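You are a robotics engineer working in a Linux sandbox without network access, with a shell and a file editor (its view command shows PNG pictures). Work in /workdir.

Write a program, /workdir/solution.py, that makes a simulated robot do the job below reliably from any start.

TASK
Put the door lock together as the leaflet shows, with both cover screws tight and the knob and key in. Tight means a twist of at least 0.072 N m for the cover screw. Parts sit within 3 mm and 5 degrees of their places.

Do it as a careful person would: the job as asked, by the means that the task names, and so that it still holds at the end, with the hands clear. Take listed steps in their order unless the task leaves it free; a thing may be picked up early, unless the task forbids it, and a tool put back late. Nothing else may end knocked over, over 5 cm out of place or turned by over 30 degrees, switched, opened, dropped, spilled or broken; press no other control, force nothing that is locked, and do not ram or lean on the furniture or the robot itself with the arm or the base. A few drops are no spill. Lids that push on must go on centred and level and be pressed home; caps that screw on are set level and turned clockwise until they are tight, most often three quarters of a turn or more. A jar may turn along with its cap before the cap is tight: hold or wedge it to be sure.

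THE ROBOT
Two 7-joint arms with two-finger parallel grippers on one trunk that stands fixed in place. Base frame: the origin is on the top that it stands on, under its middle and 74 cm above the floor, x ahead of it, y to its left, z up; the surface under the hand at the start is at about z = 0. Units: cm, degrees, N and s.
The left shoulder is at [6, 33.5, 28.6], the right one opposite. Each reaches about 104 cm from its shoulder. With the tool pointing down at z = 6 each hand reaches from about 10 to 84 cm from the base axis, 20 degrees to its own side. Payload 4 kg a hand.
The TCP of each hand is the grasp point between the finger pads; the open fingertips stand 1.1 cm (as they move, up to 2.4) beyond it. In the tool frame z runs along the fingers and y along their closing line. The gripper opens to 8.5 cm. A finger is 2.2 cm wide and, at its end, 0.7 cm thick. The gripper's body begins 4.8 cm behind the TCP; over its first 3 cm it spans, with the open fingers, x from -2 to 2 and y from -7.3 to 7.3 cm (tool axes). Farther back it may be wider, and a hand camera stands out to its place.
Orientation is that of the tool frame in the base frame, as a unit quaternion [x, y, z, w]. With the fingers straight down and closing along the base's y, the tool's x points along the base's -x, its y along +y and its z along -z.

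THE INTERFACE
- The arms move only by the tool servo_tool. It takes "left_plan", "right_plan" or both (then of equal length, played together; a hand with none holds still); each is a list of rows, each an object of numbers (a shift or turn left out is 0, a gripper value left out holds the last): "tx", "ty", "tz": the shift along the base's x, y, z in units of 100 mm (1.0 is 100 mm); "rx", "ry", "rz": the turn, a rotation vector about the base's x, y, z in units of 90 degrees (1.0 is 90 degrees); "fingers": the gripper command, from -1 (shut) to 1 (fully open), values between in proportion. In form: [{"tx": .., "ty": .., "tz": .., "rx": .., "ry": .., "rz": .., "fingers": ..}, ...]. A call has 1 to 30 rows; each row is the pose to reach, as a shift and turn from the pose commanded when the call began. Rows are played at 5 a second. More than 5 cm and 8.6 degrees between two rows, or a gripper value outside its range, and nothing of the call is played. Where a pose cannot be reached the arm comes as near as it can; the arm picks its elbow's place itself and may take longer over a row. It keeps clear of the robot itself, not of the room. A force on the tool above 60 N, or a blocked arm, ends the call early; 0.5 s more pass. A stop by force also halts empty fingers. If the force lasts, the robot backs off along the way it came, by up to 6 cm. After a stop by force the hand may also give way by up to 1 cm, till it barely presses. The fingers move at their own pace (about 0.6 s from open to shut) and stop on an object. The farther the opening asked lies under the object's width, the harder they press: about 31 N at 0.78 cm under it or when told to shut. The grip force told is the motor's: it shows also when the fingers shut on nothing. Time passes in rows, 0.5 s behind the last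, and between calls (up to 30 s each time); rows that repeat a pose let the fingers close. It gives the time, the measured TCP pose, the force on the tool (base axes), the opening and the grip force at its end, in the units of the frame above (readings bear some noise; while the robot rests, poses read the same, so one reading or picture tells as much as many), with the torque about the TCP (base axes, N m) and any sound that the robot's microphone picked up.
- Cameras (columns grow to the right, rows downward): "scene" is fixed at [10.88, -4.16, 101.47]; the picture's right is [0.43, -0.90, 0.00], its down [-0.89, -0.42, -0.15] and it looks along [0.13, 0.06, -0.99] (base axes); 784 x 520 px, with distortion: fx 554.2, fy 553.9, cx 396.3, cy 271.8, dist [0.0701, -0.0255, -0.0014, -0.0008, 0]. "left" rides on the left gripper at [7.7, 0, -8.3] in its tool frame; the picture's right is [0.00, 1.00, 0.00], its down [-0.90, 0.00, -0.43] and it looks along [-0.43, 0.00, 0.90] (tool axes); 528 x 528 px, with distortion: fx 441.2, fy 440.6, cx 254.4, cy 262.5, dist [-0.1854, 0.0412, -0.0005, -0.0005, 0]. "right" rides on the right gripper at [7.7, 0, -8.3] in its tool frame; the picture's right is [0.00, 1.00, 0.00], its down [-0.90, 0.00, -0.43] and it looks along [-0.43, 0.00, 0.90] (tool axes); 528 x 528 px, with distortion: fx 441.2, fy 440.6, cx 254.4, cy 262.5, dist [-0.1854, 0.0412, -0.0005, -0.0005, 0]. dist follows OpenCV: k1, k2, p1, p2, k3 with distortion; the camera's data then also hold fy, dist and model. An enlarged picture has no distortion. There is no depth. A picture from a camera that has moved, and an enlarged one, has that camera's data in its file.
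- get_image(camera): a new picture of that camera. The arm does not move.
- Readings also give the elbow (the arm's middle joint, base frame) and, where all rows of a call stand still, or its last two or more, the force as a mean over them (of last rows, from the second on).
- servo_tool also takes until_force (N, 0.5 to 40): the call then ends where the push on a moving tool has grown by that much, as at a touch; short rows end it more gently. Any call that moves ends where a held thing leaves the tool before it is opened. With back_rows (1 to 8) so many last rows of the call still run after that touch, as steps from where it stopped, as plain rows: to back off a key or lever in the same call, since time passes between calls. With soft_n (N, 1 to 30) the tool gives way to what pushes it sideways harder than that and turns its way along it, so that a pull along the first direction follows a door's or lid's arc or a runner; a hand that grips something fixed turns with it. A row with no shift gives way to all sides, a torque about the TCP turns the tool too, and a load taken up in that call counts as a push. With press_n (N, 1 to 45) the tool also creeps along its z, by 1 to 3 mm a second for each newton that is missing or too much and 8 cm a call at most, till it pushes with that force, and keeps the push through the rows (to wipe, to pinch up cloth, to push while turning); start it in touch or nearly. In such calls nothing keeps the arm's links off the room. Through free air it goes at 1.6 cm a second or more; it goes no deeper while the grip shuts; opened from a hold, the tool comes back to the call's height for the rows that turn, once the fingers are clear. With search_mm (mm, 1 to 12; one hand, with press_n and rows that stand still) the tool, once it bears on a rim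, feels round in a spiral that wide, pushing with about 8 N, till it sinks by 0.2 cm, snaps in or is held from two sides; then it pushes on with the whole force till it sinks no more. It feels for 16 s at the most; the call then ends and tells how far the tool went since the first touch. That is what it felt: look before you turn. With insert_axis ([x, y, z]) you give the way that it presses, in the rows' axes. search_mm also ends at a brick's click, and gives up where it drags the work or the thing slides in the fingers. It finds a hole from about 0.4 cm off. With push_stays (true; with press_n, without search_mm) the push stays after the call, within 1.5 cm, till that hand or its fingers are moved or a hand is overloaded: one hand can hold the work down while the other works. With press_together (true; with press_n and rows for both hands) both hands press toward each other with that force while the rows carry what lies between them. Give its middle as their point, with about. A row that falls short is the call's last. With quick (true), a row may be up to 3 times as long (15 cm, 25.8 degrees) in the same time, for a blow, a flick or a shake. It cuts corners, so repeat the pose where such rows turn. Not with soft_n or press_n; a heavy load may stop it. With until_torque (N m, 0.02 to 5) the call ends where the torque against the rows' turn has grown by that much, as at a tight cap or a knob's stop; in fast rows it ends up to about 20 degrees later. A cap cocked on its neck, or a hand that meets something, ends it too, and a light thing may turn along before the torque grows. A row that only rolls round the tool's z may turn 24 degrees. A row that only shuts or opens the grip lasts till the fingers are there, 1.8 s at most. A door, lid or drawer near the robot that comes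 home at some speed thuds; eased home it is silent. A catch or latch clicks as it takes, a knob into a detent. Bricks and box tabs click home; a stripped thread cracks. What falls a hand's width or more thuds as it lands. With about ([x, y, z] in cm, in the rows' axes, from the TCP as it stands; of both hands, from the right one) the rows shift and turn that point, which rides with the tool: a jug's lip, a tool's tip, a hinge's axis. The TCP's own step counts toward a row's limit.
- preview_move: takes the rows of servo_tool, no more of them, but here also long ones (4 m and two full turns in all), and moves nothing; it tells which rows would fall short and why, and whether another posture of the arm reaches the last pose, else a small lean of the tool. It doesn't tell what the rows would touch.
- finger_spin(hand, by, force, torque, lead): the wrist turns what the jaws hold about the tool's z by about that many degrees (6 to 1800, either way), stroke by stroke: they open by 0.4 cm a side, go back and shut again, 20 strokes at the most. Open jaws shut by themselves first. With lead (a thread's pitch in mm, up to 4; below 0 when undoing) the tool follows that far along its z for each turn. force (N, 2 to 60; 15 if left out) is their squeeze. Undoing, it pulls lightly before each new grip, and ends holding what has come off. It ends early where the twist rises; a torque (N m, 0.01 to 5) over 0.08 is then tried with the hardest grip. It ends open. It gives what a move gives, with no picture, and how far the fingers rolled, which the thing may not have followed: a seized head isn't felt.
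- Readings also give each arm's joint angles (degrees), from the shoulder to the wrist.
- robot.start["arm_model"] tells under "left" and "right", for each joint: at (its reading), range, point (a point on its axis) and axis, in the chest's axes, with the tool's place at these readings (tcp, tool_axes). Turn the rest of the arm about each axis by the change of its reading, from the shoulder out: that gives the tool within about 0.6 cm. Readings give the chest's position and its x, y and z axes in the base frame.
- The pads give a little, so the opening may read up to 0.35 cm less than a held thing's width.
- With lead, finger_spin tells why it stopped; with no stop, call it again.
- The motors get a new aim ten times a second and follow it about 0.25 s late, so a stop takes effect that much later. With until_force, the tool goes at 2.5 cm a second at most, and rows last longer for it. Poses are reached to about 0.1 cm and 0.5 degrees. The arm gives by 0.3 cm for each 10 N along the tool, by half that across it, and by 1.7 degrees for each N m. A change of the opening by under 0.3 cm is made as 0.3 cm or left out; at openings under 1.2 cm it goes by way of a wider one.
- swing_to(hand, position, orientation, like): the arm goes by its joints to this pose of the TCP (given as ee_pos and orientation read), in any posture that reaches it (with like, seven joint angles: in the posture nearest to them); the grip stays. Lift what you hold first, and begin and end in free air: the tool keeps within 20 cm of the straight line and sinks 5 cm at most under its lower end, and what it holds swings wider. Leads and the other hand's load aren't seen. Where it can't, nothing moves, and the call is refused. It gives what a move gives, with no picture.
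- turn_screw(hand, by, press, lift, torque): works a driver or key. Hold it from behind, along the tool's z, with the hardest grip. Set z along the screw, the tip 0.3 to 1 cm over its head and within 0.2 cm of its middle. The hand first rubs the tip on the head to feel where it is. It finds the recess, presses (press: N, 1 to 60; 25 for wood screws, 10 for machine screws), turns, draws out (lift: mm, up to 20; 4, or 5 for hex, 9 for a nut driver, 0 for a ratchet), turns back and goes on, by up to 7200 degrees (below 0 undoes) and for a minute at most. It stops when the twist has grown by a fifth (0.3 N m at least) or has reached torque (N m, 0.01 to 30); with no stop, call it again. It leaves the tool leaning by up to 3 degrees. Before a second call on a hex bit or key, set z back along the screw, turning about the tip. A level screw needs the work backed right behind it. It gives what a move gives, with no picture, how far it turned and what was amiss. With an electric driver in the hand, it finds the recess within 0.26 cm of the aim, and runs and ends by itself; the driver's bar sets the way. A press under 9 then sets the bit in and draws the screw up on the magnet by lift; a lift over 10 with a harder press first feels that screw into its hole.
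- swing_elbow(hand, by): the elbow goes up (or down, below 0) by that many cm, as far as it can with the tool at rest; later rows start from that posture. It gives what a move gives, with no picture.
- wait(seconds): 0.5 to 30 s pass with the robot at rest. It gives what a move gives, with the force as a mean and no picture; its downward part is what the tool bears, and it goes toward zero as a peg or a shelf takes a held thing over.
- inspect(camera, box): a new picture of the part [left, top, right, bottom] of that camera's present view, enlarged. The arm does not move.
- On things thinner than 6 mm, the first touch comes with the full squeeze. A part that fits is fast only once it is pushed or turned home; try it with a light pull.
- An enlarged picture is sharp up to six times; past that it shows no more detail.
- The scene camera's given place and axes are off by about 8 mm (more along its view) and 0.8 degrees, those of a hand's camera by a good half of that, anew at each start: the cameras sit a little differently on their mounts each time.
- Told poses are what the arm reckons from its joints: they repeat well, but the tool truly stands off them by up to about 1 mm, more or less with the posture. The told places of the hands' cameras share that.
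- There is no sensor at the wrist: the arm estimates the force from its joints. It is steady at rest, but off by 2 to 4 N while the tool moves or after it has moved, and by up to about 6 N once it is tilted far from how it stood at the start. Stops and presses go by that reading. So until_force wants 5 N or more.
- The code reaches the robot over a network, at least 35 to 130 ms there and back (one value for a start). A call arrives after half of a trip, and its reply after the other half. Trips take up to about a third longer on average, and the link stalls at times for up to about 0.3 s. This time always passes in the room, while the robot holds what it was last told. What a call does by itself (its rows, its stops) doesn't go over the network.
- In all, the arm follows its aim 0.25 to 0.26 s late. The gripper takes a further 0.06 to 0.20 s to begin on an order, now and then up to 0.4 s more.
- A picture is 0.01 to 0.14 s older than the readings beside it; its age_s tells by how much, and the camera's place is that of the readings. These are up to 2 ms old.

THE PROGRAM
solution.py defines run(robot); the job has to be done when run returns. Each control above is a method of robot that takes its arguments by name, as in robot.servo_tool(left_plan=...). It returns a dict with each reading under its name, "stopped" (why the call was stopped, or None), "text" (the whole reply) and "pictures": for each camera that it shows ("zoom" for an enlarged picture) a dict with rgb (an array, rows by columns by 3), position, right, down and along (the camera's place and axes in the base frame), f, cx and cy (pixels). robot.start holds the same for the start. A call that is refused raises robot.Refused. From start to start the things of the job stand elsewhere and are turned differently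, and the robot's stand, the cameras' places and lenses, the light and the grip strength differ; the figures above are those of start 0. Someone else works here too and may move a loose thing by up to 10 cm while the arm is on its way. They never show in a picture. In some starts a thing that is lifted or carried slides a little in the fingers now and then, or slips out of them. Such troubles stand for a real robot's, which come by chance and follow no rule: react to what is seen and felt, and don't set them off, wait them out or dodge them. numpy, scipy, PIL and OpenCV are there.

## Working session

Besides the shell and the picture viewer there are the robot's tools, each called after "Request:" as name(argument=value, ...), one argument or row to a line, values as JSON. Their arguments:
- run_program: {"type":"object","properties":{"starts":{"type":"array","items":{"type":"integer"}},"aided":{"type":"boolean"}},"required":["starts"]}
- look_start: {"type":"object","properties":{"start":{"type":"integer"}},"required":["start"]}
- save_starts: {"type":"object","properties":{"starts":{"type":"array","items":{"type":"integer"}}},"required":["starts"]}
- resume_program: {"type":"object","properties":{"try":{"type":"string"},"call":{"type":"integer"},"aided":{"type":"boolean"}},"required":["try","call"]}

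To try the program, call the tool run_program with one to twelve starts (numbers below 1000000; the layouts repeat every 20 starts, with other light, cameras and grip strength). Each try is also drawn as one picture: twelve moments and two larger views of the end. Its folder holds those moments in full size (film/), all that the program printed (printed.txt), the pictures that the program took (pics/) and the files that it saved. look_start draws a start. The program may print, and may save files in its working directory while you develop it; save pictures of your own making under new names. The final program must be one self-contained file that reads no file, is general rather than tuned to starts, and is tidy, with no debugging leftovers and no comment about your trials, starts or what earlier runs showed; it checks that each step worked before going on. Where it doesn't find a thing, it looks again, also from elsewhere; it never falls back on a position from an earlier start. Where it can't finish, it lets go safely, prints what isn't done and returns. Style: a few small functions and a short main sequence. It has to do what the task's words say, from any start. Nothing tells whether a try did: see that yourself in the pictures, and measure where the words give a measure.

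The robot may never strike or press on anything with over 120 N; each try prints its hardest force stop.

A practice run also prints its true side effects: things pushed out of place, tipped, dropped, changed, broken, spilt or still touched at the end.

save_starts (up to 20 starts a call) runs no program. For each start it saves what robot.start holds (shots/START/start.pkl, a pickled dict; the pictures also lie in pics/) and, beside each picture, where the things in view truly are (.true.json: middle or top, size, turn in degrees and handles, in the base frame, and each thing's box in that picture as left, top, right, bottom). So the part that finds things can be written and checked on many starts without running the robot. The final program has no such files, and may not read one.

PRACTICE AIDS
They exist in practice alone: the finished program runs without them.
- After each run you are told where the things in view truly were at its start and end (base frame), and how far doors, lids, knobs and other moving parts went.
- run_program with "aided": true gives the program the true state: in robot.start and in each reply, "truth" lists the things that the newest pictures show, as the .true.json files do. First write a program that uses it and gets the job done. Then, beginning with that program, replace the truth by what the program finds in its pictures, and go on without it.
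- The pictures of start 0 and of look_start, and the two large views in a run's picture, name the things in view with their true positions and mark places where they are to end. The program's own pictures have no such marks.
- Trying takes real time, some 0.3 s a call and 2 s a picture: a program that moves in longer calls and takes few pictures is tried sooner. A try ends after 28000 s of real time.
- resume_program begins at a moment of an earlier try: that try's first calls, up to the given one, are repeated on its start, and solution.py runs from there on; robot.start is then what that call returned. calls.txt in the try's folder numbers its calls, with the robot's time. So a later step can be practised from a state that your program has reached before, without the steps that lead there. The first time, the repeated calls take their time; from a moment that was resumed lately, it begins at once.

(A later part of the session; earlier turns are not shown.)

```bash
cd /workdir; cat dev/h_handling.py dev/i_moves.py
```

```text
# ---------------------------------------------------------------- choosing a grip

SPARE_SPOTS = [(-6, 14), (2, 14), (-6, 23), (1, 23), (11, 23)]
LEANS_AFTER_RIGHTING = np.array([33, 27, 40])
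EASY_ENOUGH = 3.2
ROOM_TO_GRIP, ROOM_TO_LET_GO = 1.6, 0.45
# From roomy to tight: the cost, how much wider than the part the fingers open, and the clearance that they need.
SQUEEZES = [(0, ROOM_TO_GRIP, 0.3), (0.3, 0.9, 0.2), (0.6, 0.9, 0.05), (1, 0.6, -0.05), (3, 0.45, -0.12)]


@dataclasses.dataclass
class Move:
    """A way to take a part and bring it to a goal (case frame)."""
    cost: float
    hand: Hand
    hold: Hold
    yaw: float
    lean: float
    goal: np.ndarray = None
    opening: float = FULL_OPENING

    def tool(self, frame):
        return self.hold.tool(frame, self.yaw, self.lean)


def room_at(bench, part, hold, tool, opening):
    """How freely the gripper comes down to this pose."""
    gripper = gripper_shape(round(opening, 1))
    return min(bench.clearance(gripper, raised(tool, height), [part]) for height in (0.35 * hold.low, 1, 2.5, 5))


def effort(hand, tool):
    """A cost that grows steeply as the arm's joints near their limits at this pose."""
    strain = max(*hand.strains([tool, raised(tool, 8)]), 0.7)
    stretched = max(hand.strains([raised(tool, 22)])) > 1.3
    return strain + 10 * max(0, strain - 0.92) + 0.5 * stretched if strain < 1.04 else np.inf


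def setbacks(part, hand, hold, tool):
    """A cost for a grip that is like the ones that have failed at this place."""
    offs = [(other is hand, way is hold, as_six(inv(missed) @ tool)) for other, way, missed in part.missed]
    return sum(0.4 * same_hold + 1.5 * (same_hand and norm(off[3:]) < 25)
               for same_hand, same_hold, off in offs if norm(off[:3]) < 3)


def moves(bench, part, start, goals, holds):
    """The moves from start to one of the goals (cost, pose) that the arms can reach, with the tool's two poses."""
    for hold, hand in itertools.product([hold for hold in holds if goals and hold.suits(start)], bench.hands):
        turn = tipped(start, goals[0][1])
        leans = turn - LEANS_AFTER_RIGHTING if turn > 50 else hold.leans
        for yaw, lean in itertools.product(hold.headings(start), leans):
            taking = hold.tool(start, yaw, lean)
            least, roll = effort(hand, taking), hand.posture(taking)[6]
            fixed = (abs(lean - leans[0]) / 80 + norm(start[:3, 3] - hand.shoulder) / 300
                     + 0.3 * (hold.rough + hold.low) + setbacks(part, hand, hold, taking))
            for onward, goal in goals if least < np.inf else []:
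                setting = bench.case.pose @ goal @ inv(start) @ taking
                cost = (max(least, effort(hand, setting)) + norm((setting @ hand.eye - bench.case.pose)[:2, 3]) / 50
                        + abs(roll - hand.posture(setting)[6]) / 1500)
                if cost < np.inf:
                    yield Move(fixed + cost + onward, hand, hold, yaw, lean, goal), taking, setting


def sees_it(bench, move, part, start):
    """Whether the hand's camera has a free view of a small part while the fingers come down to it."""
    eye = (raised(move.tool(start), 2) @ move.hand.eye)[:3, 3]
    point = carry(raised(start, -0.1), [part.shape.middle])
    return not part.tiny or len(in_sight(point, eye, bench.screens(), part.shape)) > 0


def plan(bench, part, start, goals, holds):
    """The easiest move of the part from start to one of the goals for which the gripper has room, or None."""
    options = sorted(moves(bench, part, start, goals, holds), key=lambda option: option[0].cost)
    for penalty, extra, margin in SQUEEZES:
        cramped = set()
        for move, taking, setting in options:
            width = move.hold.width
            if (id(taking) in cramped or room_at(bench, part, move.hold, taking, width + extra) < margin
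                    or room_at(bench, part, move.hold, taking, width - 0.3) < -0.1
                    or not sees_it(bench, move, part, start)):
                cramped.add(id(taking))
            elif room_at(bench, part, move.hold, setting, width + ROOM_TO_LET_GO) > np.clip(margin, -0.05, 0.05):
                return dataclasses.replace(move, cost=move.cost + penalty, opening=width + extra)
    return None


def free_places(bench, part, rest):
    """Places on the board (case frame) with room for the part to lie in this rest."""
    for (x, y), yaw in itertools.product(SPARE_SPOTS, range(0, 360, 45)):
        place = pose((x, y, 0), yaw) @ shift(*-carry(rest, part.shape.middle)[:2]) @ rest
        frame = bench.case.pose @ place
        if (bench.clearance(part.shape, frame, [part, bench.board]) > 1.5
                and bench.clearance(part.shape, raised(frame, 0.4), [part]) > 0.3):
            yield place


def stages(bench, part, rest, goals, roughest=0):
    """The best free places (cost, pose) from which the part, laid there in this rest, can go on to the goals."""
    places = [(move.cost, place) for place in (free_places(bench, part, rest) if goals else [])
              if (move := plan(bench, part, bench.case.pose @ place, goals, part.holds_up_to(roughest)))]
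    return sorted(places, key=lambda stage: stage[0])[:24]


def anywhere(bench, part):
    """All free places (cost, pose) to let go of the part at, leaning as it does now."""
    return [(2, place) for place in free_places(bench, part, raised(part.pose, 0.3 - part.skin[:, 2].min()))]


def detours(bench, part, goals):
    """Lists of places to lay the part down on, each a move farther from the goals, and at last any free places.
    A flat part that is turned over is righted by way of its last rest."""
    present = part.nearest_rest(part.pose)
    places = stages(bench, part, present, goals) or stages(bench, part, part.rests[0], goals)
    yield places
    for rest in [part.rests[-1], present] if part.flat and on_its_side(present) else [present]:
        places = stages(bench, part, rest, places[::1 if part.flat else 3], 1)
        yield places
    yield anywhere(bench, part)


def next_move(bench, part):
    """The part's next move: to its seat, or else to a place that allows a better grip. None if there is none."""
    goals = [(0, goal) for goal in part.goals()]
    direct = plan(bench, part, part.pose, goals, part.holds_up_to(0))
    if direct and direct.cost < EASY_ENOUGH:
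        return direct
    detour = next(filter(None, (plan(bench, part, part.pose, places, part.holds_up_to(roughest))
                                for places in detours(bench, part, goals)
                                for roughest in (2 + len(part.missed), np.inf))), None)
    return min(filter(None, (direct, detour)), key=lambda move: move.cost, default=None)


def next_drag(bench, part):
    """A move that drags a lever to where there is most room to grip it, with the fingertips pressed on it: on its
    lower side if they can be."""
    goals = []
    for far, turn in itertools.product((1.2, 1.8, 2.8, 4), range(0, 360, 45)):
        step = carry(pose(yaw=heading(part.pose[:, 1]) + turn), (far, 0, 0))
        *_, end = way = [shift(*share * step) @ part.pose for share in np.linspace(0, 1, 13)]
        if all(bench.clearance(part.shape, raised(frame, 0.15), [part]) > -0.1 for frame in way):
            room = max(min(room_at(bench, part, hold, hold.tool(end, yaw, 0), hold.width + extra) + allowance
                           for extra, allowance in ((0.6, 0), (-0.3, 0.15))) - 0.25 * (hold.depth < 0.1)
                       for hold in part.holds if hold.suits(end) for yaw in hold.headings(end))
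            goals.append((far / 10 - 5 * min(room, 0.4), inv(bench.case.pose) @ end))
    slope = part.pose[2, 0]
    presses = [Hold((x * np.sign(-slope), y, 0.3), 0, -1.1 * abs(slope), leans=[0], axis=1, rough=4 * rank)
               for rank, x in enumerate((1.1, 0.3, -0.3)) for y in (-0.3, 1.2, 3)]
    return plan(bench, part, part.pose, goals, presses)


# ---------------------------------------------------------------- picking and placing

HELD = (0.15, 0.06, 0.04, 1, 2, 1.5)
SLIPPED = (0.3, 0.1, 0.3, 6, 8, 3)
FACE_ON = (0.1, 0.1, 0.02, 0.3, 0.3, 3)


def reach_down(hand, grip, beyond, short):
    """Lowers the open fingers to the grip, or up to beyond it, and tells whether they are at most short of it."""
    for _ in range(2):
        hand.creep([raised(grip, -beyond)])
        if hand.pose[2, 3] < grip[2, 3] + short:
            return True
    return False


def approach(bench, part, move):
    """Brings the open fingers by sight just above the part: how far above its grip, or None if that fails."""
    hand, grip = move.hand, move.tool(part.pose)
    clear = part.skin[:, 2].max() - carry(grip, gripper_shape(round(move.opening, 1)).skin)[:, 2].min() + 0.8
    if not bench.travel(hand, raised(grip, clear + 5), move.opening):
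        return None
    for slack in (2.0, 0.5):
        before = part.pose
        part.pose, _ = examine(bench, hand, part, before, slack, GLIMPSED)
        if part.frame is None or part.has_left(before):
            return None
        hand.move(raised(move.tool(part.pose), clear), step=1.5)
    return clear


def pick(bench, part, move):
    """Takes hold of the part and tells whether that worked. How high a small part lies in the fingers is told
    by where their tips meet the ground."""
    hand, hold, expected = move.hand, move.hold, part.pose
    if clear := approach(bench, part, move):
        grip = move.tool(part.pose)
        if reach_down(hand, grip, 0.3 * hold.low, 0.3 if part.tiny else 0.2):
            felt = raised(part.pose, max((hand.pose - grip)[2, 3] + 0.04, -0.1) if part.tiny else 0)
            hand.set_opening(0)
            if hold.fits(hand.opening):
                hand.load, hand.hold, part.holder, part.pose = part, hold, hand, felt
                part.frame = shift(y=-carry(part.frame, hold.pinch)[1]) @ part.frame
                return True
        let_go(bench, hand, move.opening, clear)
    if part.frame is None or not part.has_left(expected):
        part.missed.append((hand, hold, move.tool(expected)))
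    return False


def drag(bench, part, move):
    """Presses the fingertips on the part and draws it along to the move's goal."""
    hand, step = move.hand, (bench.case.pose @ move.goal - part.pose)[:2, 3]
    bench.work_with(hand)
    if clear := approach(bench, part, dataclasses.replace(move, opening=move.hold.width)):
        hand.creep([raised(move.tool(part.pose), -0.6)])
        hand.play([hand.pose] * 4 + hand.way(hand.pose, shift(*1.3 * step) @ hand.pose, 0.2), press_n=5)
        hand.move(raised(hand.pose, clear + 1), step=1.0)
        part.missed.append((hand, move.hold, move.tool(part.pose)))


def let_go(bench, hand, opening, rise):
    if hand.load:
        hand.load.hand_to(bench.board)
        hand.load = None
    hand.set_opening(opening)
    hand.move(raised(hand.pose, rise), step=1.0)


def fit_in_fingers(hand, view):
    """The pose of the held part, which may have slid or tipped in the fingers, and the share of edges met."""
    def worth(fit):
        return fit[1] - min(0.1, 0.3 * norm(carry(fit[0] - part.pose, part.shape.skin)).max())

    part = hand.load
    if part.tiny:
        return locate_face_on(part.shape, view, part.pose, 0.5, range(-9, 10, 3), FACE_ON)
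    pivot = hand.pose @ shift(*carry(part.frame, hand.hold.pinch))
    freedom = np.array([1, 1, 1, 1, 1, 1 if part.period == 360 else 0.05])
    best = best_fit(refine(part.shape, view, part.pose, HELD * freedom, reach, pivot) for reach in (0.12, 0.3))
    gaze = view.camera[:3, 2]
    nudges = [shift(*depth * gaze) for depth in (-0.4, 0, 0.4)]
    slides = [pivot @ motion(slide) @ inv(pivot) for slide in itertools.product(
        (-0.3, 0, 0.3), [0], (0, 0.4), (-12, 0, 12) if part.period == 360 else [0], (-10, 0, 10), [0])]
    for changes, good_enough, gain in ((nudges, 0.85, 0.05), (slides, 0.7, 0.08)):
        if best[1] < good_enough:
            moved = max((refine(part.shape, view, change @ best[0], SLIPPED * freedom, 0.3, pivot)
                         for change in changes), key=worth)
            best = moved if worth(moved) > worth(best) + gain else best
    return best


def measure(bench, hand):
    """Measures the lock and the held part from the same place."""
    part = hand.load
    if not part.hides_lock:
        register(bench, hand)
    view = View(hand.picture(part.skin, 0.8), hand.mount, bench.screens(None if part.tiny else hand))
    found, share = fit_in_fingers(hand, view)
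    if share > 0.4:
        part.pose = found


def tool_for(bench, hand, goal, *offset):
    """The tool's pose that has its load at this offset from a goal."""
    return bench.case.pose @ shift(*offset) @ goal @ inv(hand.load.frame)


def best_goal(bench, hand, goals):
    """The goal to which the hand brings its load most easily."""
    def cost(goal):
        tool = tool_for(bench, hand, goal)
        room = room_at(bench, hand.load, hand.hold, tool, hand.opening + ROOM_TO_LET_GO)
        return effort(hand, tool) + norm(as_six(inv(hand.pose) @ tool)[3:]) / 600 - 3 * min(room, 0.3)

    return min(goals, key=cost)


def line_up(bench, hand, goal, x, y, height):
    """Brings the load by sight to this offset from the goal."""
    for _ in range(3):
        bench.bring(hand, tool_for(bench, hand, goal, x, y, height + 1.5))
        measure(bench, hand)
        if hand.is_at(tool_for(bench, hand, goal, x, y, height + 1.5)):
            break
    hand.move(tool_for(bench, hand, goal, x, y, height), step=0.5)
    measure(bench, hand)
    hand.move(tool_for(bench, hand, goal, x, y, height), step=0.5)


def is_at(bench, part, goal):
    """Whether the part is at this pose (case frame)."""
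    goal = bench.case.pose @ goal
    off = part.middle - carry(goal, part.shape.middle)
    return norm(off[:2]) < part.play[0] and abs(off[2]) < part.play[1] and part.turn_between(goal, part.pose) < 3.5


def height_over(bench, hand, goal):
    return (hand.pose - tool_for(bench, hand, goal))[2, 3]


def tap_around(bench, hand, goal, radius):
    """Taps the load down at spots around the goal, farther out along the camera's line of sight, till it goes in.
    The last tap is where it went deepest."""
    best, lowest = np.zeros(2), height_over(bench, hand, goal)
    gaze = (inv(bench.case.pose) @ hand.pose @ hand.eye)[:2, 2]
    ring = circle(0, 0, radius, 7)[[0, 3, 6, 2, 5, 1, 4]] @ (np.eye(2) + np.outer(gaze, gaze))
    for tap in [(0, 0), *ring, (0, 0)]:
        height, spot = height_over(bench, hand, goal), best + tap
        if height < 0.14:
            break
        hand.creep([tool_for(bench, hand, goal, *spot, height + 0.3)], force=10)
        hand.creep([tool_for(bench, hand, goal, *spot, -0.15)])
        if height_over(bench, hand, goal) < lowest - 0.15:
            best, lowest = spot, height_over(bench, hand, goal)


def lower(bench, hand, goal, radius):
    """Lowers the load to the goal, and searches within radius for the way in where it meets something."""
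    hand.creep([tool_for(bench, hand, goal, *offset) for offset in [*hand.load.way_in, (0, 0, -0.1)]])
    if not hand.load.hides_lock:
        return tap_around(bench, hand, goal, radius)
    for _ in range(3):
        if height_over(bench, hand, goal) > 0.03:
            hand.feel_in()


def entry_height(bench, part, goal, x=0.0, y=0.0, lowest=0.0):
    """How high over a goal, at this offset, the part is clear of everything."""
    return next((height for height in np.arange(lowest + 0.3, 9, 0.1)
                 if bench.clearance(part.shape, bench.case.pose @ shift(x, y, height) @ goal, [part]) > 0.2), 9)


def set_down(bench, hand, goal):
    """Lays the held part down where no fit is needed."""
    part = hand.load
    entry = entry_height(bench, part, goal)
    bench.bring(hand, tool_for(bench, hand, goal, 0, 0, entry + 1.2))
    hand.creep([tool_for(bench, hand, goal, 0, 0, -0.3 if hand.hold.rough else -0.05)])
    let_go(bench, hand, hand.opening + ROOM_TO_GRIP, entry + 5.5)
    part.pose = bench.rested(part, part.pose)


def place(bench, hand, goals):
    """Brings the held part to one of the goals and lets go. A key that is almost home is not drawn out for the next
    try, since its bit may catch under the cover."""
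    part, almost_home = hand.load, False
    goal, (x, y, lowest) = best_goal(bench, hand, goals), [*part.way_in, (0, 0, 0)][0]
    entry = entry_height(bench, part, goal, x, y, lowest)
    for radius in (0.12, 0.2, 0.09, 0.16):
        if not almost_home:
            line_up(bench, hand, goal, x, y, entry)
        room = bench.clearance(gripper_shape(round(hand.opening, 1)), tool_for(bench, hand, goal), [part])
        if room < (-0.1 if part.tiny else -0.2):
            raise Unfinished(f"the {part.name} sits badly in the fingers")
        lower(bench, hand, goal, radius)
        measure(bench, hand)
        short = 0.15 if part.hides_lock or part.tiny else 0.25
        if is_at(bench, part, goal) and height_over(bench, hand, goal) < short:
            let_go(bench, hand, hand.hold.width + ROOM_TO_LET_GO, entry + 4)
            part.pose = bench.rested(part, part.pose)
            return
        almost_home = part.name == "key" and height_over(bench, hand, goal) < 0.6
        hand.move(raised(hand.pose, 0.3 if almost_home else entry - height_over(bench, hand, goal)), step=0.5)
    raise Unfinished(f"the {part.name} does not go in")
```

```bash
cd /workdir; grep -n "def knob_shape" -A22 dev/c_shapes.py; grep -n "def spindle_shape" -A8 dev/c_shapes.py; cat dev/exp15.py; cat dev/t67.py; cat dev/t73.py; cat dev/t24.py; ls runs | tail -12
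```

```text
115:def knob_shape():
116-    shape = Shape(0.12, tolerance=0.07)
117-    shape.prism(rectangle(-0.4, 0.4, -0.4, 0.4), 0, 3.26)
118-    shape.post(0, 0, 1.1, 3.26, 3.6, rims=[3.26])
119-    shape.slab(circle(0, 0, 0.8, 10), 3.6, 4.4)
120-    shape.ball((0, 0, 6), (2.4, 2.4, 1.7))
121-    return shape
122-
123-
124-def spindle_shape():
125-    """The end of the knob's square spindle, as far as the hand that holds the knob sees it."""
126-    shape, corners = Shape(0.04, tolerance=0.015), rectangle(-0.4, 0.4, -0.4, 0.4)
127-    shape.loop(corners, 0)
128-    for x, y in corners:
129-        shape.line((x, y, 0), (x, y, 0.6))
130-    shape.slab(corners, 0, 1.5)
131-    return shape
132-
133-
134-def key_shape():
135-    shape = Shape(0.1)
136-    shape.post(0, 0, 0.3, 0, 4.9, rims=[0])
137-    shape.post(0, 0, 0.46, 2.5, 2.8, rims=[2.5, 2.8])
124:def spindle_shape():
125-    """The end of the knob's square spindle, as far as the hand that holds the knob sees it."""
126-    shape, corners = Shape(0.04, tolerance=0.015), rectangle(-0.4, 0.4, -0.4, 0.4)
127-    shape.loop(corners, 0)
128-    for x, y in corners:
129-        shape.line((x, y, 0), (x, y, 0.6))
130-    shape.slab(corners, 0, 1.5)
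131-    return shape
132-
"""dev only: go on with a part of unknown place; env file part.txt = name, x, y (case frame) of where to look first"""
def run(robot):
    b, done = begin(robot)
    name, x, y = open('/workdir/part.txt').read().strip().split(',')
    for t in b.things:
        if t.name[:5] == 'lever' and t.frame is not None and t.frame[1, 3] < 1: t.frame = t.seat
    part = b.parts[name]; part.frame = None
    Counter.n = int(open('/workdir/call.txt').read())
    try:
        look_for(b, part, places_around(b, carry(b.case.pose, (float(x), float(y), 0))))
        fit(b, part); save(b, name.replace(' ', '')); print('done')
    except (Unfinished, Dropped) as e:
        print('unfinished', repr(e)); log('unfinished', 'x', repr(e))
import sys; B=sys.argv[1:]
exec(open('/workdir/dev/t66.py').read().rsplit("if __name__",1)[0])
def sp_(tol,L):
    shape, corners = Shape(0.04,tol), rectangle(-0.4, 0.4, -0.4, 0.4)
    shape.loop(corners, 0)
    for x, y in corners: shape.line((x, y, 0), (x, y, L))
    shape.slab(corners, 0, 1.5); return shape
for r,n,v,F,d in cases(B):
    out=[]
    for tol,L in ((0.04,1),(0.015,1),(0.015,0.6),(0.01,0.6)):
        sp=sp_(tol,L)
        fits=sorted([locate(sp,v,[F],0.6,range(t,t+15,3),LYING) for t in range(0,90,15)],key=lambda f:-f[1])
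        ys=[(float(wrap(heading((inv(F)@f)[:,0]),90)),s) for f,s in fits]
        o=next((y for y in ys if abs(wrap(y[0]-ys[0][0],90))>3),(0,0))
        out.append('%5.1f %.2f (%5.1f %.2f)'%(*ys[0],*o))
    print(r[5:].replace('start',''),'|'.join(out))
import sys,re,glob,pickle,numpy as np
from scipy.spatial.transform import Rotation as R
for f in sorted(sum((glob.glob(f'runs/{r}_*/log.txt') for r in sys.argv[1:]),[])):
    knob=None; near=[]; fell=False; moved=False; early=False; step='a'
    for l in open(f):
        if '===== tight' in l: step='z'
        m=re.search(r'(examine|PLAN) (dead bolt|lever \d|screw \d|\w+) (?:.*? )?(-?[\d.]+) (-?[\d.]+) (-?[\d.]+) \| (\S+) (\S+) (\S+)(.*)',l)
        if not m: 
            if 'pick True' in l and cur=='knob': moved=True; early=step=='a'; break
            continue
        p=np.array([float(m[i]) for i in (3,4,5)]); M=R.from_rotvec([float(m[i]) for i in (6,7,8)],degrees=True).as_matrix(); n=m[2].strip()
        if m[1]=='PLAN':
            cur=n
            if knob is not None and n!='knob':
                L={'dead bolt':(0,9),'latch':(-2,11)}.get(n,(0,3) if n[:3]=='lev' else (0,0))
                P=[p+M[:,1]*t for t in np.linspace(*L,9)]+([p+M[:,2]*2] if n[:3]=='scr' else [])
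                d=min(np.hypot(*(q-knob)[:2]) for q in P)
                if d<8 and n not in('cover',): near.append(f'{n[:3]}{d:.1f}')
        if n=='knob' and m[1]=='examine':
            if knob is None and 'NO' not in m[9]: knob=p
            elif knob is not None and 'NO' not in m[9] and M[2,2]<.8: fell=True
    if knob is not None and np.hypot(knob[0]-13.5,knob[1]+4.5)>1: print(f.split('/')[1].replace('start',''),knob[:2].round(),*near[:5],'FELL'*fell,'early'*early)
exec(open('/workdir/dev/t10.py').read().split("if __name__")[0])
def restore(f):
    st=load(f); r=FakeRobot(0); r.start=st['start']; b=Bench(r); by={**{t.name:t for t in b.things},None:None}
    st['things'].setdefault('leaflet',st['things']['board'])
    for t in b.things: t.frame,t.holder=st['things'][t.name][0],by[st['things'][t.name][1]]
    if b.board.holder is not None:
        B=b.board.pose; b.board.holder=None; b.board.pose=B
    if b.case.holder is None: b.case.hand_to(b.board)
    return b
def show(b,n,tag=''):
    p=b.parts[n]; t=time.time(); m=next_move(b,p)
    print(tag,n,(inv(b.case.pose)@p.pose)[:2,3].round(1),m and (m.goal[:2,3].round(1),m.hand.side,[id(x) for x in p.holds].index(id(m.hold)),np.round([m.yaw,m.lean,m.opening,m.cost],1)),round(time.time()-t,1))
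if __name__=='__main__':
    b=restore('runs/030_start2/state_cover.pkl'); show(b,'screw 1'); show(b,'screw 2')
    b=restore('runs/030_start5/state_screw1.pkl'); show(b,'screw 2')
    b=restore('runs/030_start7/state_follower.pkl'); show(b,'latch')
    b=restore('runs/030_start4/state_findingtheparts.pkl'); show(b,'dead bolt'); b.parts['dead bolt'].frame=pose((-16.58,6.75,-1.05),125); show(b,'dead bolt')
    for n in list(b.parts)[1:]: show(b,n); b.parts[n].frame=b.parts[n].seat
052_start79
053_start80
054_start64
055_start62
056_start81
056_start82
056_start83
056_start84
056_start85
056_start86
056_start87
056_start88
```

```bash
cd /workdir; cat dev/debug.py; cat dev/exp11.py; cat dev/exp12.py; cat sm.py
```

```text
import pickle, time, os, sys, traceback
np.set_printoptions(suppress=True, linewidth=200)
LOG = open('log.txt','a', buffering=1)
PREVIEW_UNCOUNTED = 0
class Counter:
    n = 0; t = 0
    def __init__(s, r): s._r = r; s.start = r.start; s.Refused = r.Refused
    def __getattr__(s, k):
        f = getattr(s._r, k)
        def g(**a):
            Counter.n += 1
            try: r = f(**a)
            except s.Refused as e: log('  REFUSED', k, str(e)[:150]); raise
            if k == 'preview_move':
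                if 'short' in r['text']: log('  PREVIEW', r['text'][:170])
                Counter.n -= PREVIEW_UNCOUNTED; return r
            Counter.t = r.get('t', Counter.t); Counter.last = r
            if r.get('stopped'): log('  STOP', k, str(r['stopped'])[:90])
            return r
        return g
def log(*a): print(f'[{Counter.n}]', *a, file=LOG)
def six(F): return ' '.join(f'{v:.2f}' for v in as_six(F)[:3]) + ' | ' + ' '.join(f'{v:.1f}' for v in as_six(F)[3:])
def dump(name, v, **more):
    pickle.dump(dict(mount=v.mount, pic=v.picture, **more), open(name+'.pkl','wb'))
def _wrap(owner, name, after):
    old = owner[name] if isinstance(owner, dict) else getattr(owner, name)
    def new(*a, **k):
        r = old(*a, **k); after(r, *a, **k); return r
    if isinstance(owner, dict): owner[name] = new
    else: setattr(owner, name, new)
def _moved(h, T, what):
    e = as_six(inv(T)@h.pose); d = int(np.abs(h.read('joint angles')-h.posture(h.pose)).max())
    if norm(e[:3]) > .25 or norm(e[3:]) > 1 or d > 45: log(what, h.side[0], np.round(T[:3,3],1), 'err %.2f %.1f'%(norm(e[:3]),norm(e[3:])), h.read('joint angles').round().astype(int), 'drift', d)
G = globals(); B = [None]; FITS = []
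_wrap(Bench, 'travel', lambda r, b, h, T, *a, **k: _moved(h, T, 'travel'))
def _refined(r, shape, view, frame, *a, **k): FITS.append((shape, [view], frame, r))
_wrap(G, 'refine', _refined)
def _keep(tag):
    if not os.path.isdir('fits'): os.mkdir('fits')
    names = {id(t.shape): t.name for t in B[0].things}; by = {}
    for shape, views, start, (F, s) in FITS:
        for v in views:
            d = by.setdefault(id(v), dict(mount=v.mount, pic=v.picture, fits=[], screens=[(names.get(id(a), 'fingers'), p, m) for a, p, m in v.screens], opening=[h.opening for h in B[0].hands], case=B[0].case.pose, w=min(B[0].hands, key=lambda h: norm(h.pose[:3, 3] - v.told[:3, 3])).opening))
            d['fits'].append((names.get(id(shape)), start, F, s))
    for i, d in enumerate(by.values()):
        pic = dict(d['pic']); pic['png'] = cv2.imencode('.png', pic.pop('rgb'))[1]; d['pic'] = pic
        pickle.dump(d, open(f'fits/{Counter.n:03d}_{tag}{i}.pkl', 'wb'))
    S = [s for *_, (F, s) in FITS]; FITS.clear()
    return ' '.join(f'{s:.2f}' for s in S) if len(S) < 3 else f'{S[0]:.2f} ({len(S)}: {max(S):.2f}) {S[-1]:.2f}'
def _examined(r, b, h, part, guess, *a, **k):
    FITS[:] = [f for f in FITS if f[0] is part.shape]; sh = _keep('ex'); r, q = r
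    log('examine', part.name, h.side[0], sh, six(inv(b.case.pose) @ (guess if r is None else r)), 'NO' if r is None else '%.2f' % q)
_wrap(G, 'examine', _examined)
_old_measure = measure
def measure(b, h, *a, **k):
    FITS.clear(); c0, f0 = b.case.pose, h.load.frame; part = h.load
    r = _old_measure(b, h, *a, **k)
    log('measure', _keep('me'), 'hand', six(inv(f0) @ part.frame), ' off', six(inv(b.case.pose @ part.seat) @ part.pose), 'w %.2f' % h.opening)
    return r
_wrap(G, 'next_move', lambda r, b, part: log('PLAN', part.name, six(inv(b.case.pose) @ part.pose), '->', *((r.goal[:2, 3].round(1), r.hand.side, 'hold', [id(x) for x in part.holds].index(id(r.hold)), np.round([r.yaw, r.lean, r.opening, r.cost], 1)) if r else ['NONE'])))
_wrap(G, 'next_drag', lambda r, b, part: log('DRAG', *((six(r.goal), r.hand.side, r.hold.pinch, r.hold.inset, np.round([r.yaw, r.lean, r.opening, r.cost], 1)) if r else ['NONE'])))
_wrap(G, 'pick', lambda r, b, part, *a: log('pick', r, 'w', [round(h.opening, 2) for h in b.hands]))
_old_open = Hand.set_opening
def _open(h, w):
    _old_open(h, w)
    if w == 0: log('shut', h.opening, h.read('grasp_force'))
Hand.set_opening = _open
_old_creep = Hand.creep
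def _creep(h, T, *a, **k):
    s = h.pose; r = _old_creep(h, T, *a, **k); d = B[0].case.pose[:3, :3].T @ (h.pose - T[-1])[:3, 3]
    log('creep %.2f' % (s - T[-1])[2, 3], r, 'left', d.round(2), 'F', h.read('ft_force')); return r
Hand.creep = _creep
_old_feel = Hand.feel_in
def _feel(h):
    s = h.pose; _old_feel(h); log('feel went', (h.pose - s)[:3, 3].round(2), 'F', h.read('ft_force'))
Hand.feel_in = _feel
_wrap(Hand, 'run_driver', lambda r, h: log('driver', r, h.reading['stopped'], h.reading.get('heard')))
_old_fallen = find_fallen
def find_fallen(b, h):
    log('DROPPED', h.load.name, six(inv(b.case.pose) @ h.load.pose), 'w', h.opening, h.reading.get('heard')); return _old_fallen(b, h)
_old_register = register
def register(b, h):
    FITS.clear(); c0 = b.case.pose; r = _old_register(b, h); log(' reg', _keep('rg'), six(inv(c0) @ b.case.pose)); return r
def save(b, tag):
    st = dict(n=Counter.n, start=START[0], mounts=[(h.mount, h.board_pose) for h in b.hands], landmark=b.landmark.name, loads=[h.load and h.load.name for h in b.hands],
              things={t.name: (t.frame, getattr(t.holder, 'name', getattr(t.holder, 'side', None))) for t in b.things}, reading={k: v for k, v in Counter.last.items() if k != 'pictures'})
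    pickle.dump(st, open(f'state_{tag}.pkl', 'wb')); log('=====', tag, 't', Counter.t); FITS.clear()
START = [None]
def begin(robot):
    """A bench, from the saved state named in /workdir/resume.txt when this is a resumed try."""
    r = Counter(robot); name = open('/workdir/resume.txt').read().strip() if robot.start['t'] > 0 else None
    if not name:
        START[0] = robot.start; B[0] = Bench(r); return B[0], None
    st = pickle.load(open(name, 'rb')); r.start = START[0] = st['start']; b = B[0] = Bench(r); Counter.n = st['n']; Counter.last = st['reading']
    by = {**{t.name: t for t in b.things}, **{h.side: h for h in b.hands}, None: None}
    for h, m, l in zip(b.hands, st['mounts'], st['loads']): (h.mount, h.board_pose), h.load, h.reading = m, by[l], {**st['reading'], **robot.start}
    st['things'].setdefault('leaflet', st['things']['board'])
    for t in b.things: t.frame, t.holder = st['things'][t.name][0], by[st['things'][t.name][1]]
    if b.case.holder is None: b.case.hand_to(b.board)
    b.landmark = by[st['landmark']]
    return b, name.split('state_')[1][:-4]

def run(robot):
    b, done = begin(robot)
    steps = [(n.replace(' ', ''), f) for n, f in job(b)]
    if done: steps = steps[[n for n, _ in steps].index(done) + 1:]
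    try:
        for n, f in steps:
            f(); save(b, n)
        print('all done')
    except (Unfinished, Dropped) as e:
        print('unfinished', n, repr(e)); log('unfinished', n, repr(e)); return
    for h in b.hands: b.park(h)
import random
DROPS = {}
_old_bring = Bench.bring
def _bring(b, h, T):
    """dev only: the first carry of a chosen part ends with opened fingers"""
    share = DROPS.pop(h.load.name, None)
    if share is None or h.hold.rough: return _old_bring(b, h, T)
    if share < 1:
        if not h.can_follow(route := b.route(h, T)): return _old_bring(b, h, T)
        h.play(route[:max(2, int(share * len(route)))])
    else: _old_bring(b, h, T)
    log('LETTING FALL', h.load.name, six(inv(b.case.pose) @ h.load.pose))
    h.play([h.pose], h.opening + 1.2)
Bench.bring = _bring
def run(robot):
    b, done = begin(robot)
    rng = random.Random(int(abs(robot.start['left_ee_pos'][0]) * 1000) + int(open('/workdir/seed.txt').read()))
    for n in open('/workdir/drops.txt').read().strip().split(','):
        n, p = n.split(':')
        if rng.random() < float(p): DROPS[n] = 1 if rng.random() < .3 else rng.uniform(.25, .95)
    steps = [(n.replace(' ', ''), f) for n, f in job(b)]
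    if done: steps = steps[[n for n, _ in steps].index(done) + 1:]
    last = open('/workdir/last.txt').read().strip()
    try:
        for n, f in steps:
            f(); save(b, n)
            if n == last: break
        print('done')
    except (Unfinished, Dropped) as e:
        print('unfinished', n, repr(e)); log('unfinished', n, repr(e)); return
    for h in b.hands: b.park(h)
"""python3 sm.py runs/NNN_*: one line a run: per step the calls, picks (failed), creeps stopped, low shares, drops"""
import sys,re
for r in sys.argv[1:]:
    out=[]; n0=0; c=dict(p=0,f=0,s=0,l=0,D=0,N=0,F=0,T=0)
    for l in open(r+'/log.txt'):
        m=re.match(r'\[(\d+)\] +(.*)',l)
        if not m: continue
        n,t=int(m[1]),m[2]
        if t.startswith('pick True'): c['p']+=1
        if t.startswith('pick False'): c['f']+=1
        if t.startswith('creep') and 'False' in t: c['s']+=1
        if t.startswith('measure') and '(' in t and float(re.search(r': ([\d.]+)\)',t)[1])<.6: c['l']+=1
        if t.startswith('DROPPED'): c['D']+=1
        if t.startswith('examine') and t.endswith('NO'): c['N']+=1
        if t.startswith('STOP') and 'was asked' not in t and 'twist' not in t and 'left the tool' not in t: c['F']+=1
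        if t.startswith('travel') and float(t.split('err ')[1].split()[0])>.5: c['T']+=1
        if t.startswith(('=====','unfinished')):
            w=t.split(); f=''.join(f'{k}{v}' for k,v in c.items() if v and (k,v)!=('p',1))
            out.append(('' if t[0]=='=' else 'FAIL ')+w[1][:3]+(w[1][-1] if w[1][-1].isdigit() else '')+(':'+f if f else '')); c=dict.fromkeys(c,0)
    print(r.split('/')[-1],n,' '.join(out))
```

```bash
cd /workdir; python3 dev/t73.py 050 052 056 | head -40; grep -n -E "PLAN|pick|DROPPED|=====|LETTING|unfinished|STOP" runs/056_start82/log.txt | cut -c1-150 | head -50
```

```text
050_66 [11. -9.] scr7.4  
050_69 [ 15. -10.]  
050_70 [ 11. -15.] scr7.1 scr7.0  
050_72 [ 12. -11.] scr6.3 scr4.1  early
050_73 [12. -9.]  
050_74 [13. -9.]  
050_75 [ 16. -13.]  
052_62 [ 3. 16.] lev2.6 lev2.6 FELL early
052_65 [ 15. -12.] scr3.0  early
052_76 [ 15. -14.]  
052_77 [ 16. -10.] scr7.2  
052_78 [13. 12.] scr7.5  
052_79 [ 12. -13.]  
056_82 [ 3. 16.] dea5.3 dea7.4  
056_83 [11. -8.] scr5.2 scr6.0  
056_85 [ 15. -12.] scr3.3  early
056_86 [11. -9.]  
056_87 [ 13. -15.]  
056_88 [13. 14.] lat5.1  
9:[49] ===== findingtheparts t 90.3
10:[49] PLAN dead bolt -11.12 13.19 -0.07 | 0.0 -0.0 -40.2 -> [-2.4  0. ] right hold 0 [229.8   0.    4.2   1.2]
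13:[58] pick False w [8.51, 4.22]
17:[70] PLAN dead bolt -5.93 13.61 -0.11 | 0.0 0.0 -40.3 -> [-3.1 11.1] left hold 2 [49.6  0.   3.6  2.9]
22:[78] pick True w [1.98, 4.22]
24:[81]   STOP servo_tool stopped in row 7 (left hand): the force on the tool changed by as much as was asked; the c
26:[83] PLAN dead bolt -3.09 11.16 0.00 | 0.0 0.0 45.1 -> [-2.4  0. ] left hold 0 [135.  -20.    4.2   1.2]
31:[91] pick True w [2.59, 4.22]
36:[100]   STOP servo_tool stopped in row 11 (left hand): the force on the tool changed by as much as was asked; the 
42:[106] ===== deadbolt t 205.0
43:[106] PLAN lever 1 4.41 31.05 0.81 | 0.0 0.0 0.1 -> [-2.4  0. ] left hold 0 [90.   0.   3.8  1.1]
48:[116] pick True w [2.21, 4.22]
58:[131] ===== lever1 t 234.9
59:[131] PLAN lever 2 -1.75 31.08 0.83 | 0.0 0.0 -0.0 -> [-2.4  0. ] right hold 0 [270.   10.    3.8   1.3]
64:[144] pick True w [2.69, 2.21]
74:[159] ===== lever2 t 274.3
75:[159] PLAN lever 3 -8.01 31.05 0.79 | 0.0 0.0 0.0 -> [-2.4  0. ] right hold 0 [269.9  10.    3.8   1.3]
80:[169] pick True w [2.69, 2.21]
90:[184] ===== lever3 t 303.7
91:[184] PLAN follower 13.79 31.03 0.01 | 0.0 0.0 -20.1 -> [ 2.4 -2.7] left hold 0 [219.8   0.    3.4   1.1]
96:[197] pick True w [1.76, 2.69]
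106:[212] ===== follower t 342.5
107:[212] PLAN latch 13.49 15.82 0.01 | 0.0 0.0 0.1 -> [ 2.4 -2. ] left hold 0 [90.1  0.   1.6  1.3]
110:[221]   STOP servo_tool stopped in row 7 (left hand): the force on the tool changed by as much as was asked; the c
112:[222]   STOP servo_tool stopped in row 3 (left hand): the force on the tool changed by as much as was asked; the c
114:[224] pick False w [1.57, 2.69]
115:[224] PLAN latch 13.48 15.80 -0.01 | 0.0 0.0 0.2 -> [ 2.4 -2. ] right hold 0 [270.1   0.    1.6   1.8]
118:[236]   STOP servo_tool stopped in row 8 (right hand): the force on the tool changed by as much as was asked; the 
120:[237]   STOP servo_tool stopped in row 3 (right hand): the force on the tool changed by as much as was asked; the 
122:[239] pick False w [1.57, 1.6]
123:[239] PLAN latch 13.48 15.76 0.00 | -0.0 0.1 0.4 -> [ 2.4 -2. ] right hold 0 [90.3  0.   1.6  2.4]
126:[248]   STOP servo_tool stopped in row 8 (right hand): the force on the tool changed by as much as was asked; the 
128:[249]   STOP servo_tool stopped in row 4 (right hand): the force on the tool changed by as much as was asked; the 
130:[251] pick False w [1.57, 1.6]
131:[251] PLAN latch 13.44 15.69 -0.02 | 0.1 0.0 0.3 -> [ 2.4 -2. ] left hold 0 [270.1   0.    1.6   2.8]
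132:[251] PLAN knob 2.78 15.74 -0.04 | 0.0 0.1 20.4 -> [13.5 -4.5] right hold 0 [355.3 -10.    6.4   1. ]
134:[256] pick False w [1.57, 6.43]
247:[444] unfinished latch Unfinished('the knob was not found')
```

```bash
cd /workdir; ls runs/056_start82/pics/*.png | sed 's#.*/##' | awk -F_ '$1>=48 && $1<=120' | tr '\n' ' '; sed -n 10,42p runs/056_start82/log.txt | cut -c1-130; cat mont.py
```

```text
053_left.png 054_zoom.png 055_zoom.png 056_zoom.png 057_zoom.png 059_zoom.png 060_zoom.png 061_zoom.png 062_zoom.png 071_zoom.png 073_zoom.png 084_left.png 085_zoom.png 089_zoom.png 093_zoom.png 095_zoom.png 108_zoom.png 110_zoom.png 117_left.png 118_zoom.png 120_left.png [49] PLAN dead bolt -11.12 13.19 -0.07 | 0.0 -0.0 -40.2 -> [-2.4  0. ] right hold 0 [229.8   0.    4.2   1.2]
[56] examine dead bolt r 0.91 (4: 0.92) 0.92 -11.18 13.03 0.02 | -0.1 0.0 -40.2 0.90
[58] examine dead bolt r 0.05 (38: 0.36) 0.06 -11.18 13.03 0.02 | -0.1 0.0 -40.2 NO
[58] pick False w [8.51, 4.22]
[67] examine dead bolt l 0.82 (76: 0.90) 0.46 -5.89 13.65 -0.12 | 0.0 -0.0 -40.3 0.90
[69]  reg  -0.00 0.00 0.00 | 0.0 0.0 0.0
[70] examine dead bolt l 0.92 (4: 0.92) 0.87 -5.93 13.61 -0.11 | 0.0 0.0 -40.3 0.89
[70] PLAN dead bolt -5.93 13.61 -0.11 | 0.0 0.0 -40.3 -> [-3.1 11.1] left hold 2 [49.6  0.   3.6  2.9]
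[73] examine dead bolt l 0.90 (4: 0.90) 0.90 -5.93 13.56 0.01 | -0.0 0.0 -40.2 0.84
[75] examine dead bolt l 0.88 (4: 0.88) 0.88 -5.93 13.59 -0.03 | -0.0 0.0 -40.5 0.87
[77] creep 2.69 True left [-0.02 -0.01  0.16] F [-0.5 -3.   3.5]
[78] shut 1.98 28.9
[78] pick True w [1.98, 4.22]
[80] travel l [30.4 10.2  5. ] err 0.31 0.3 [ 57  31  19 128 -24  24  27] drift 24
[81]   STOP servo_tool stopped in row 7 (left hand): the force on the tool changed by as much as was asked; the c
[81] creep 1.51 False left [0.01 0.06 0.26] F [-0.8 -0.7  0.8]
[83] PLAN dead bolt -3.09 11.16 0.00 | 0.0 0.0 45.1 -> [-2.4  0. ] left hold 0 [135.  -20.    4.2   1.2]
[86] examine dead bolt l 0.74 (4: 0.80) 0.80 -3.13 11.11 -0.02 | -0.0 -0.0 45.1 0.74
[88] examine dead bolt l 0.87 (4: 0.89) 0.87 -3.18 11.16 -0.05 | -0.0 -0.0 45.0 0.89
[90] creep 1.55 True left [-0.03  0.02 -0.04] F [-0.2 -0.2  1.3]
[91] shut 2.59 28.7
[91] pick True w [2.59, 4.22]
[94]  reg 0.78 0.78 -0.04 -0.00 -0.00 | -0.0 -0.0 0.0
[95] measure 0.70 (5: 0.84) 0.82 hand -0.03 -0.04 0.08 | -0.6 0.1 0.3  off 0.08 -0.08 4.18 | -0.5 -0.2 0.5 w 2.59
[97]  reg 0.76 0.77 -0.01 -0.02 0.01 | -0.0 0.0 -0.1
[98] measure 0.79 (5: 0.80) 0.80 hand -0.00 -0.04 0.01 | 0.1 0.4 0.1  off -0.05 0.06 2.62 | -0.0 0.8 -0.3 w 2.59
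[100]   STOP servo_tool stopped in row 11 (left hand): the force on the tool changed by as much as was asked; the 
[100] creep 2.70 False left [0.03 0.02 0.05] F [-0.6 -0.1  3.4]
[101]  reg 0.74 0.74 -0.02 0.01 0.01 | -0.0 -0.0 0.0
[102] measure 0.78 (5: 0.81) 0.79 hand -0.04 0.01 0.09 | -0.5 -0.1 -0.0  off 0.04 0.02 0.02 | -0.4 -0.0 0.2 w 2.59
[105]  reg 0.77 0.76 0.02 0.02 -0.02 | -0.0 0.0 -0.1
[106] examine dead bolt l 0.87 (4: 0.87) 0.87 -2.35 0.05 0.31 | -0.0 0.0 0.3 0.86
[106] ===== deadbolt t 205.0
import sys, cv2, numpy as np
def montage(files, out, cols=2, w=None):
    ims=[cv2.imread(f) if isinstance(f,str) else f for f in files]
    if w: ims=[cv2.resize(i,(w,int(i.shape[0]*w/i.shape[1])),interpolation=cv2.INTER_AREA) for i in ims]
    H=max(i.shape[0] for i in ims); W=max(i.shape[1] for i in ims)
    rows=(len(ims)+cols-1)//cols
    M=np.zeros((rows*H,cols*W,3),np.uint8)
    for k,i in enumerate(ims):
        M[(k//cols)*H:(k//cols)*H+i.shape[0],(k%cols)*W:(k%cols)*W+i.shape[1]]=i
        if isinstance(files[k],str): cv2.putText(M,files[k].split('/')[-1][:-4],((k%cols)*W+3,(k//cols)*H+14),0,0.45,(0,255,255),1)
    cv2.imwrite(out,M)
if __name__=='__main__':
    montage(sys.argv[4:],sys.argv[1],int(sys.argv[2]),int(sys.argv[3]) or None)
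```

```bash
cd /workdir; P=runs/056_start82/pics; python3 mont.py tmp/m.png 3 400 $P/053_left.png $P/073_zoom.png $P/084_left.png $P/089_zoom.png $P/117_left.png $P/120_left.png && echo ok; ls $P/*_left.png $P/*_right.png | sed 's#.*/##' | tr '\n' ' ' | cut -c1-600
```

```text
ok
000_left.png 000_right.png 010_left.png 013_left.png 015_left.png 018_left.png 020_left.png 023_left.png 032_right.png 035_right.png 037_right.png 040_right.png 042_right.png 053_left.png 084_left.png 117_left.png 120_left.png 124_left.png 129_left.png 144_left.png 148_left.png 152_left.png 156_left.png 175_right.png 178_right.png 183_right.png 187_right.png 202_right.png 205_right.png 209_right.png 214_right.png 232_left.png 235_left.png 240_left.png 244_left.png 302_left.png 314_left.png 325_left.png 341_right.png 357_left.png 369_left.png 385_right.png 396_right.png 408_right.png 423_left.p
```

View /workdir/tmp/m.png

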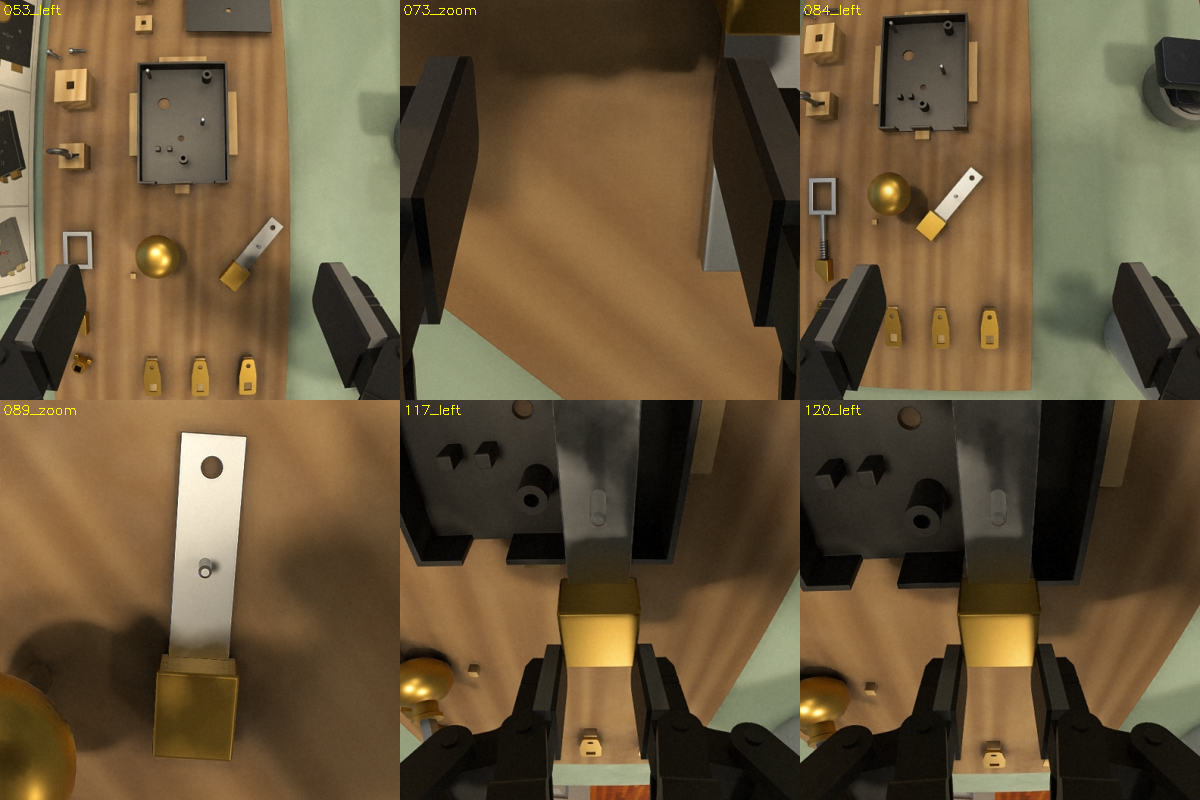

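```bash
cd /workdir; P=runs/056_start82/pics; python3 mont.py tmp/m.png 4 300 $P/093_zoom.png $P/095_zoom.png $P/108_zoom.png $P/110_zoom.png && echo ok; grep -n "def gripper_shape" -A26 dev/c_shapes.py; cat dev/d_arm.py | sed -n 60,150p
```

```text
ok

    def read(self, name):
        return np.array(self.reading[f"{self.side}_{name}"], float)

    @property
    def pose(self):
        out = shift(*self.read("ee_pos"))
        out[:3, :3] = Rotation.from_quat(self.read("orientation")).as_matrix()
        return out

    @property
    def opening(self):
        return float(self.read("grip_width"))

    @property
    def eye(self):
        """The camera's pose in the tool frame."""
        return self.told_mount @ self.mount

    def posture(self, tool):
        """The joint angles for a pose of the tool, with the elbow straight up."""
        span = carry(tool, (0, 0, -WRIST)) - self.shoulder
        reach, sign = norm(span), self.sign
        bend = np.arccos(np.clip((reach ** 2 - UPPER_ARM ** 2 - FOREARM ** 2) / (2 * UPPER_ARM * FOREARM), -1, 1))
        lean = np.arccos(span[2] / reach) - np.arctan2(FOREARM * np.sin(bend), UPPER_ARM + FOREARM * np.cos(bend))
        lean, bend = np.degrees([lean, bend])
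        wrist = pose(yaw=heading(span), pitch=lean + bend).T @ tool
        return np.array([-sign * heading(span), lean, 0, bend, sign * heading(wrist[:, 2]), tilt_of(wrist),
                         -sign * heading(wrist[2])])

    def strains(self, poses):
        """How far each joint goes from its easy angle at these poses; past 1 it is close to its limit."""
        return (np.abs([self.posture(tool) - EASY_ANGLES for tool in poses]) / EASY_SPANS).max(axis=0)

    def way(self, start, end, step=3.0):
        """Poses a row apart from start to end, in an arc around the shoulder, turning the way that the wrist can."""
        ends = []
        for tool in (start, end):
            out, (yaw, lean) = tool[:3, 3] - self.shoulder, yaw_and_lean(tool)
            ends.append(np.r_[norm(out[:2]), heading(out), out[2], yaw, lean])
        change = ends[1] - ends[0]
        change[3] = wrap(change[3])
        turns = [change[3]] if abs(change[3]) < 10 else [change[3], change[3] - 360 * np.sign(change[3])]
        ways = []
        for change[3] in turns:
            length = norm([change[0], np.radians(change[1]) * max(ends[0][0], ends[1][0]), change[2]])
            count = int(max(length / step, norm(change[3:]) / min(2.5 * step, 7.5))) + 1
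            ways.append([shift(*self.shoulder) @ pose(yaw=bearing) @ pose((radius, 0, z), yaw - bearing)
                         @ motion([0, 0, 0, *lean]) @ DOWN
                         for radius, bearing, z, yaw, *lean in np.linspace(ends[0], ends[0] + change, count + 1)[1:]])
        return min(ways, key=lambda poses: np.maximum(self.strains(poses), 0.8).sum() + 0.001 * len(poses))

    def rows(self, poses, base, opening=None):
        rows = []
        for tool in poses:
            values = np.r_[(tool - base)[:3, 3] / 10, as_six(tool @ inv(base))[3:] / 90]
            rows.append(dict(zip(("tx", "ty", "tz", "rx", "ry", "rz"), values.tolist())))
            if opening is not None:
                rows[-1]["fingers"] = float(np.clip(2 * opening / FULL_OPENING - 1, -1, 1))
        return {f"{self.side}_plan": rows}

    def play(self, poses, opening=None, **options):
        """Runs through the poses and tells whether nothing stopped the arm."""
        base = self.pose
        for first in range(0, len(poses), 22):
            batch = poses[first:first + 22]
            self.reading = self.robot.servo_tool(**self.rows(batch, base, opening), **options)
            if self.load and not self.hold.fits(self.opening):
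                raise Dropped(f"the {self.load.name} has slipped out of the hand")
            if self.reading["stopped"]:
                return False
            base = batch[-1]
        return True

    def can_follow(self, poses):
        """Whether the arm can keep to these poses, or nearly."""
        text = self.robot.preview_move(**self.rows(poses[::-(len(poses) // 25 + 1)][::-1], self.pose))["text"]
        return all(float(cm) < 1.5 for cm in re.findall(r"short by ([\d.]+) cm", text))

    def move(self, target, step=3.0, opening=None, **options):
        return self.play(self.way(self.pose, target, step), opening, **options)

    def swing_above(self, target):
        """Goes by the joints, if they can, to an easy pose high above the target, with the elbow upright."""
        if self.pose[2, 3] < HIGH - 1:
            self.move(raised(self.pose, HIGH - self.pose[2, 3]))
        inward, high = (self.shoulder - target[:3, 3]) * (1, 1, 0), raised(target, max(0, HIGH - target[2, 3]))
        above = min((shift(*share * inward) @ high for share in (0, 0.1, 0.2, 0.3)),
                    key=lambda tool: max(self.strains([tool]).max(), 0.95))
        with contextlib.suppress(self.robot.Refused):
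            self.reading = self.robot.swing_to(hand=self.side, position=above[:3, 3].tolist(),
```

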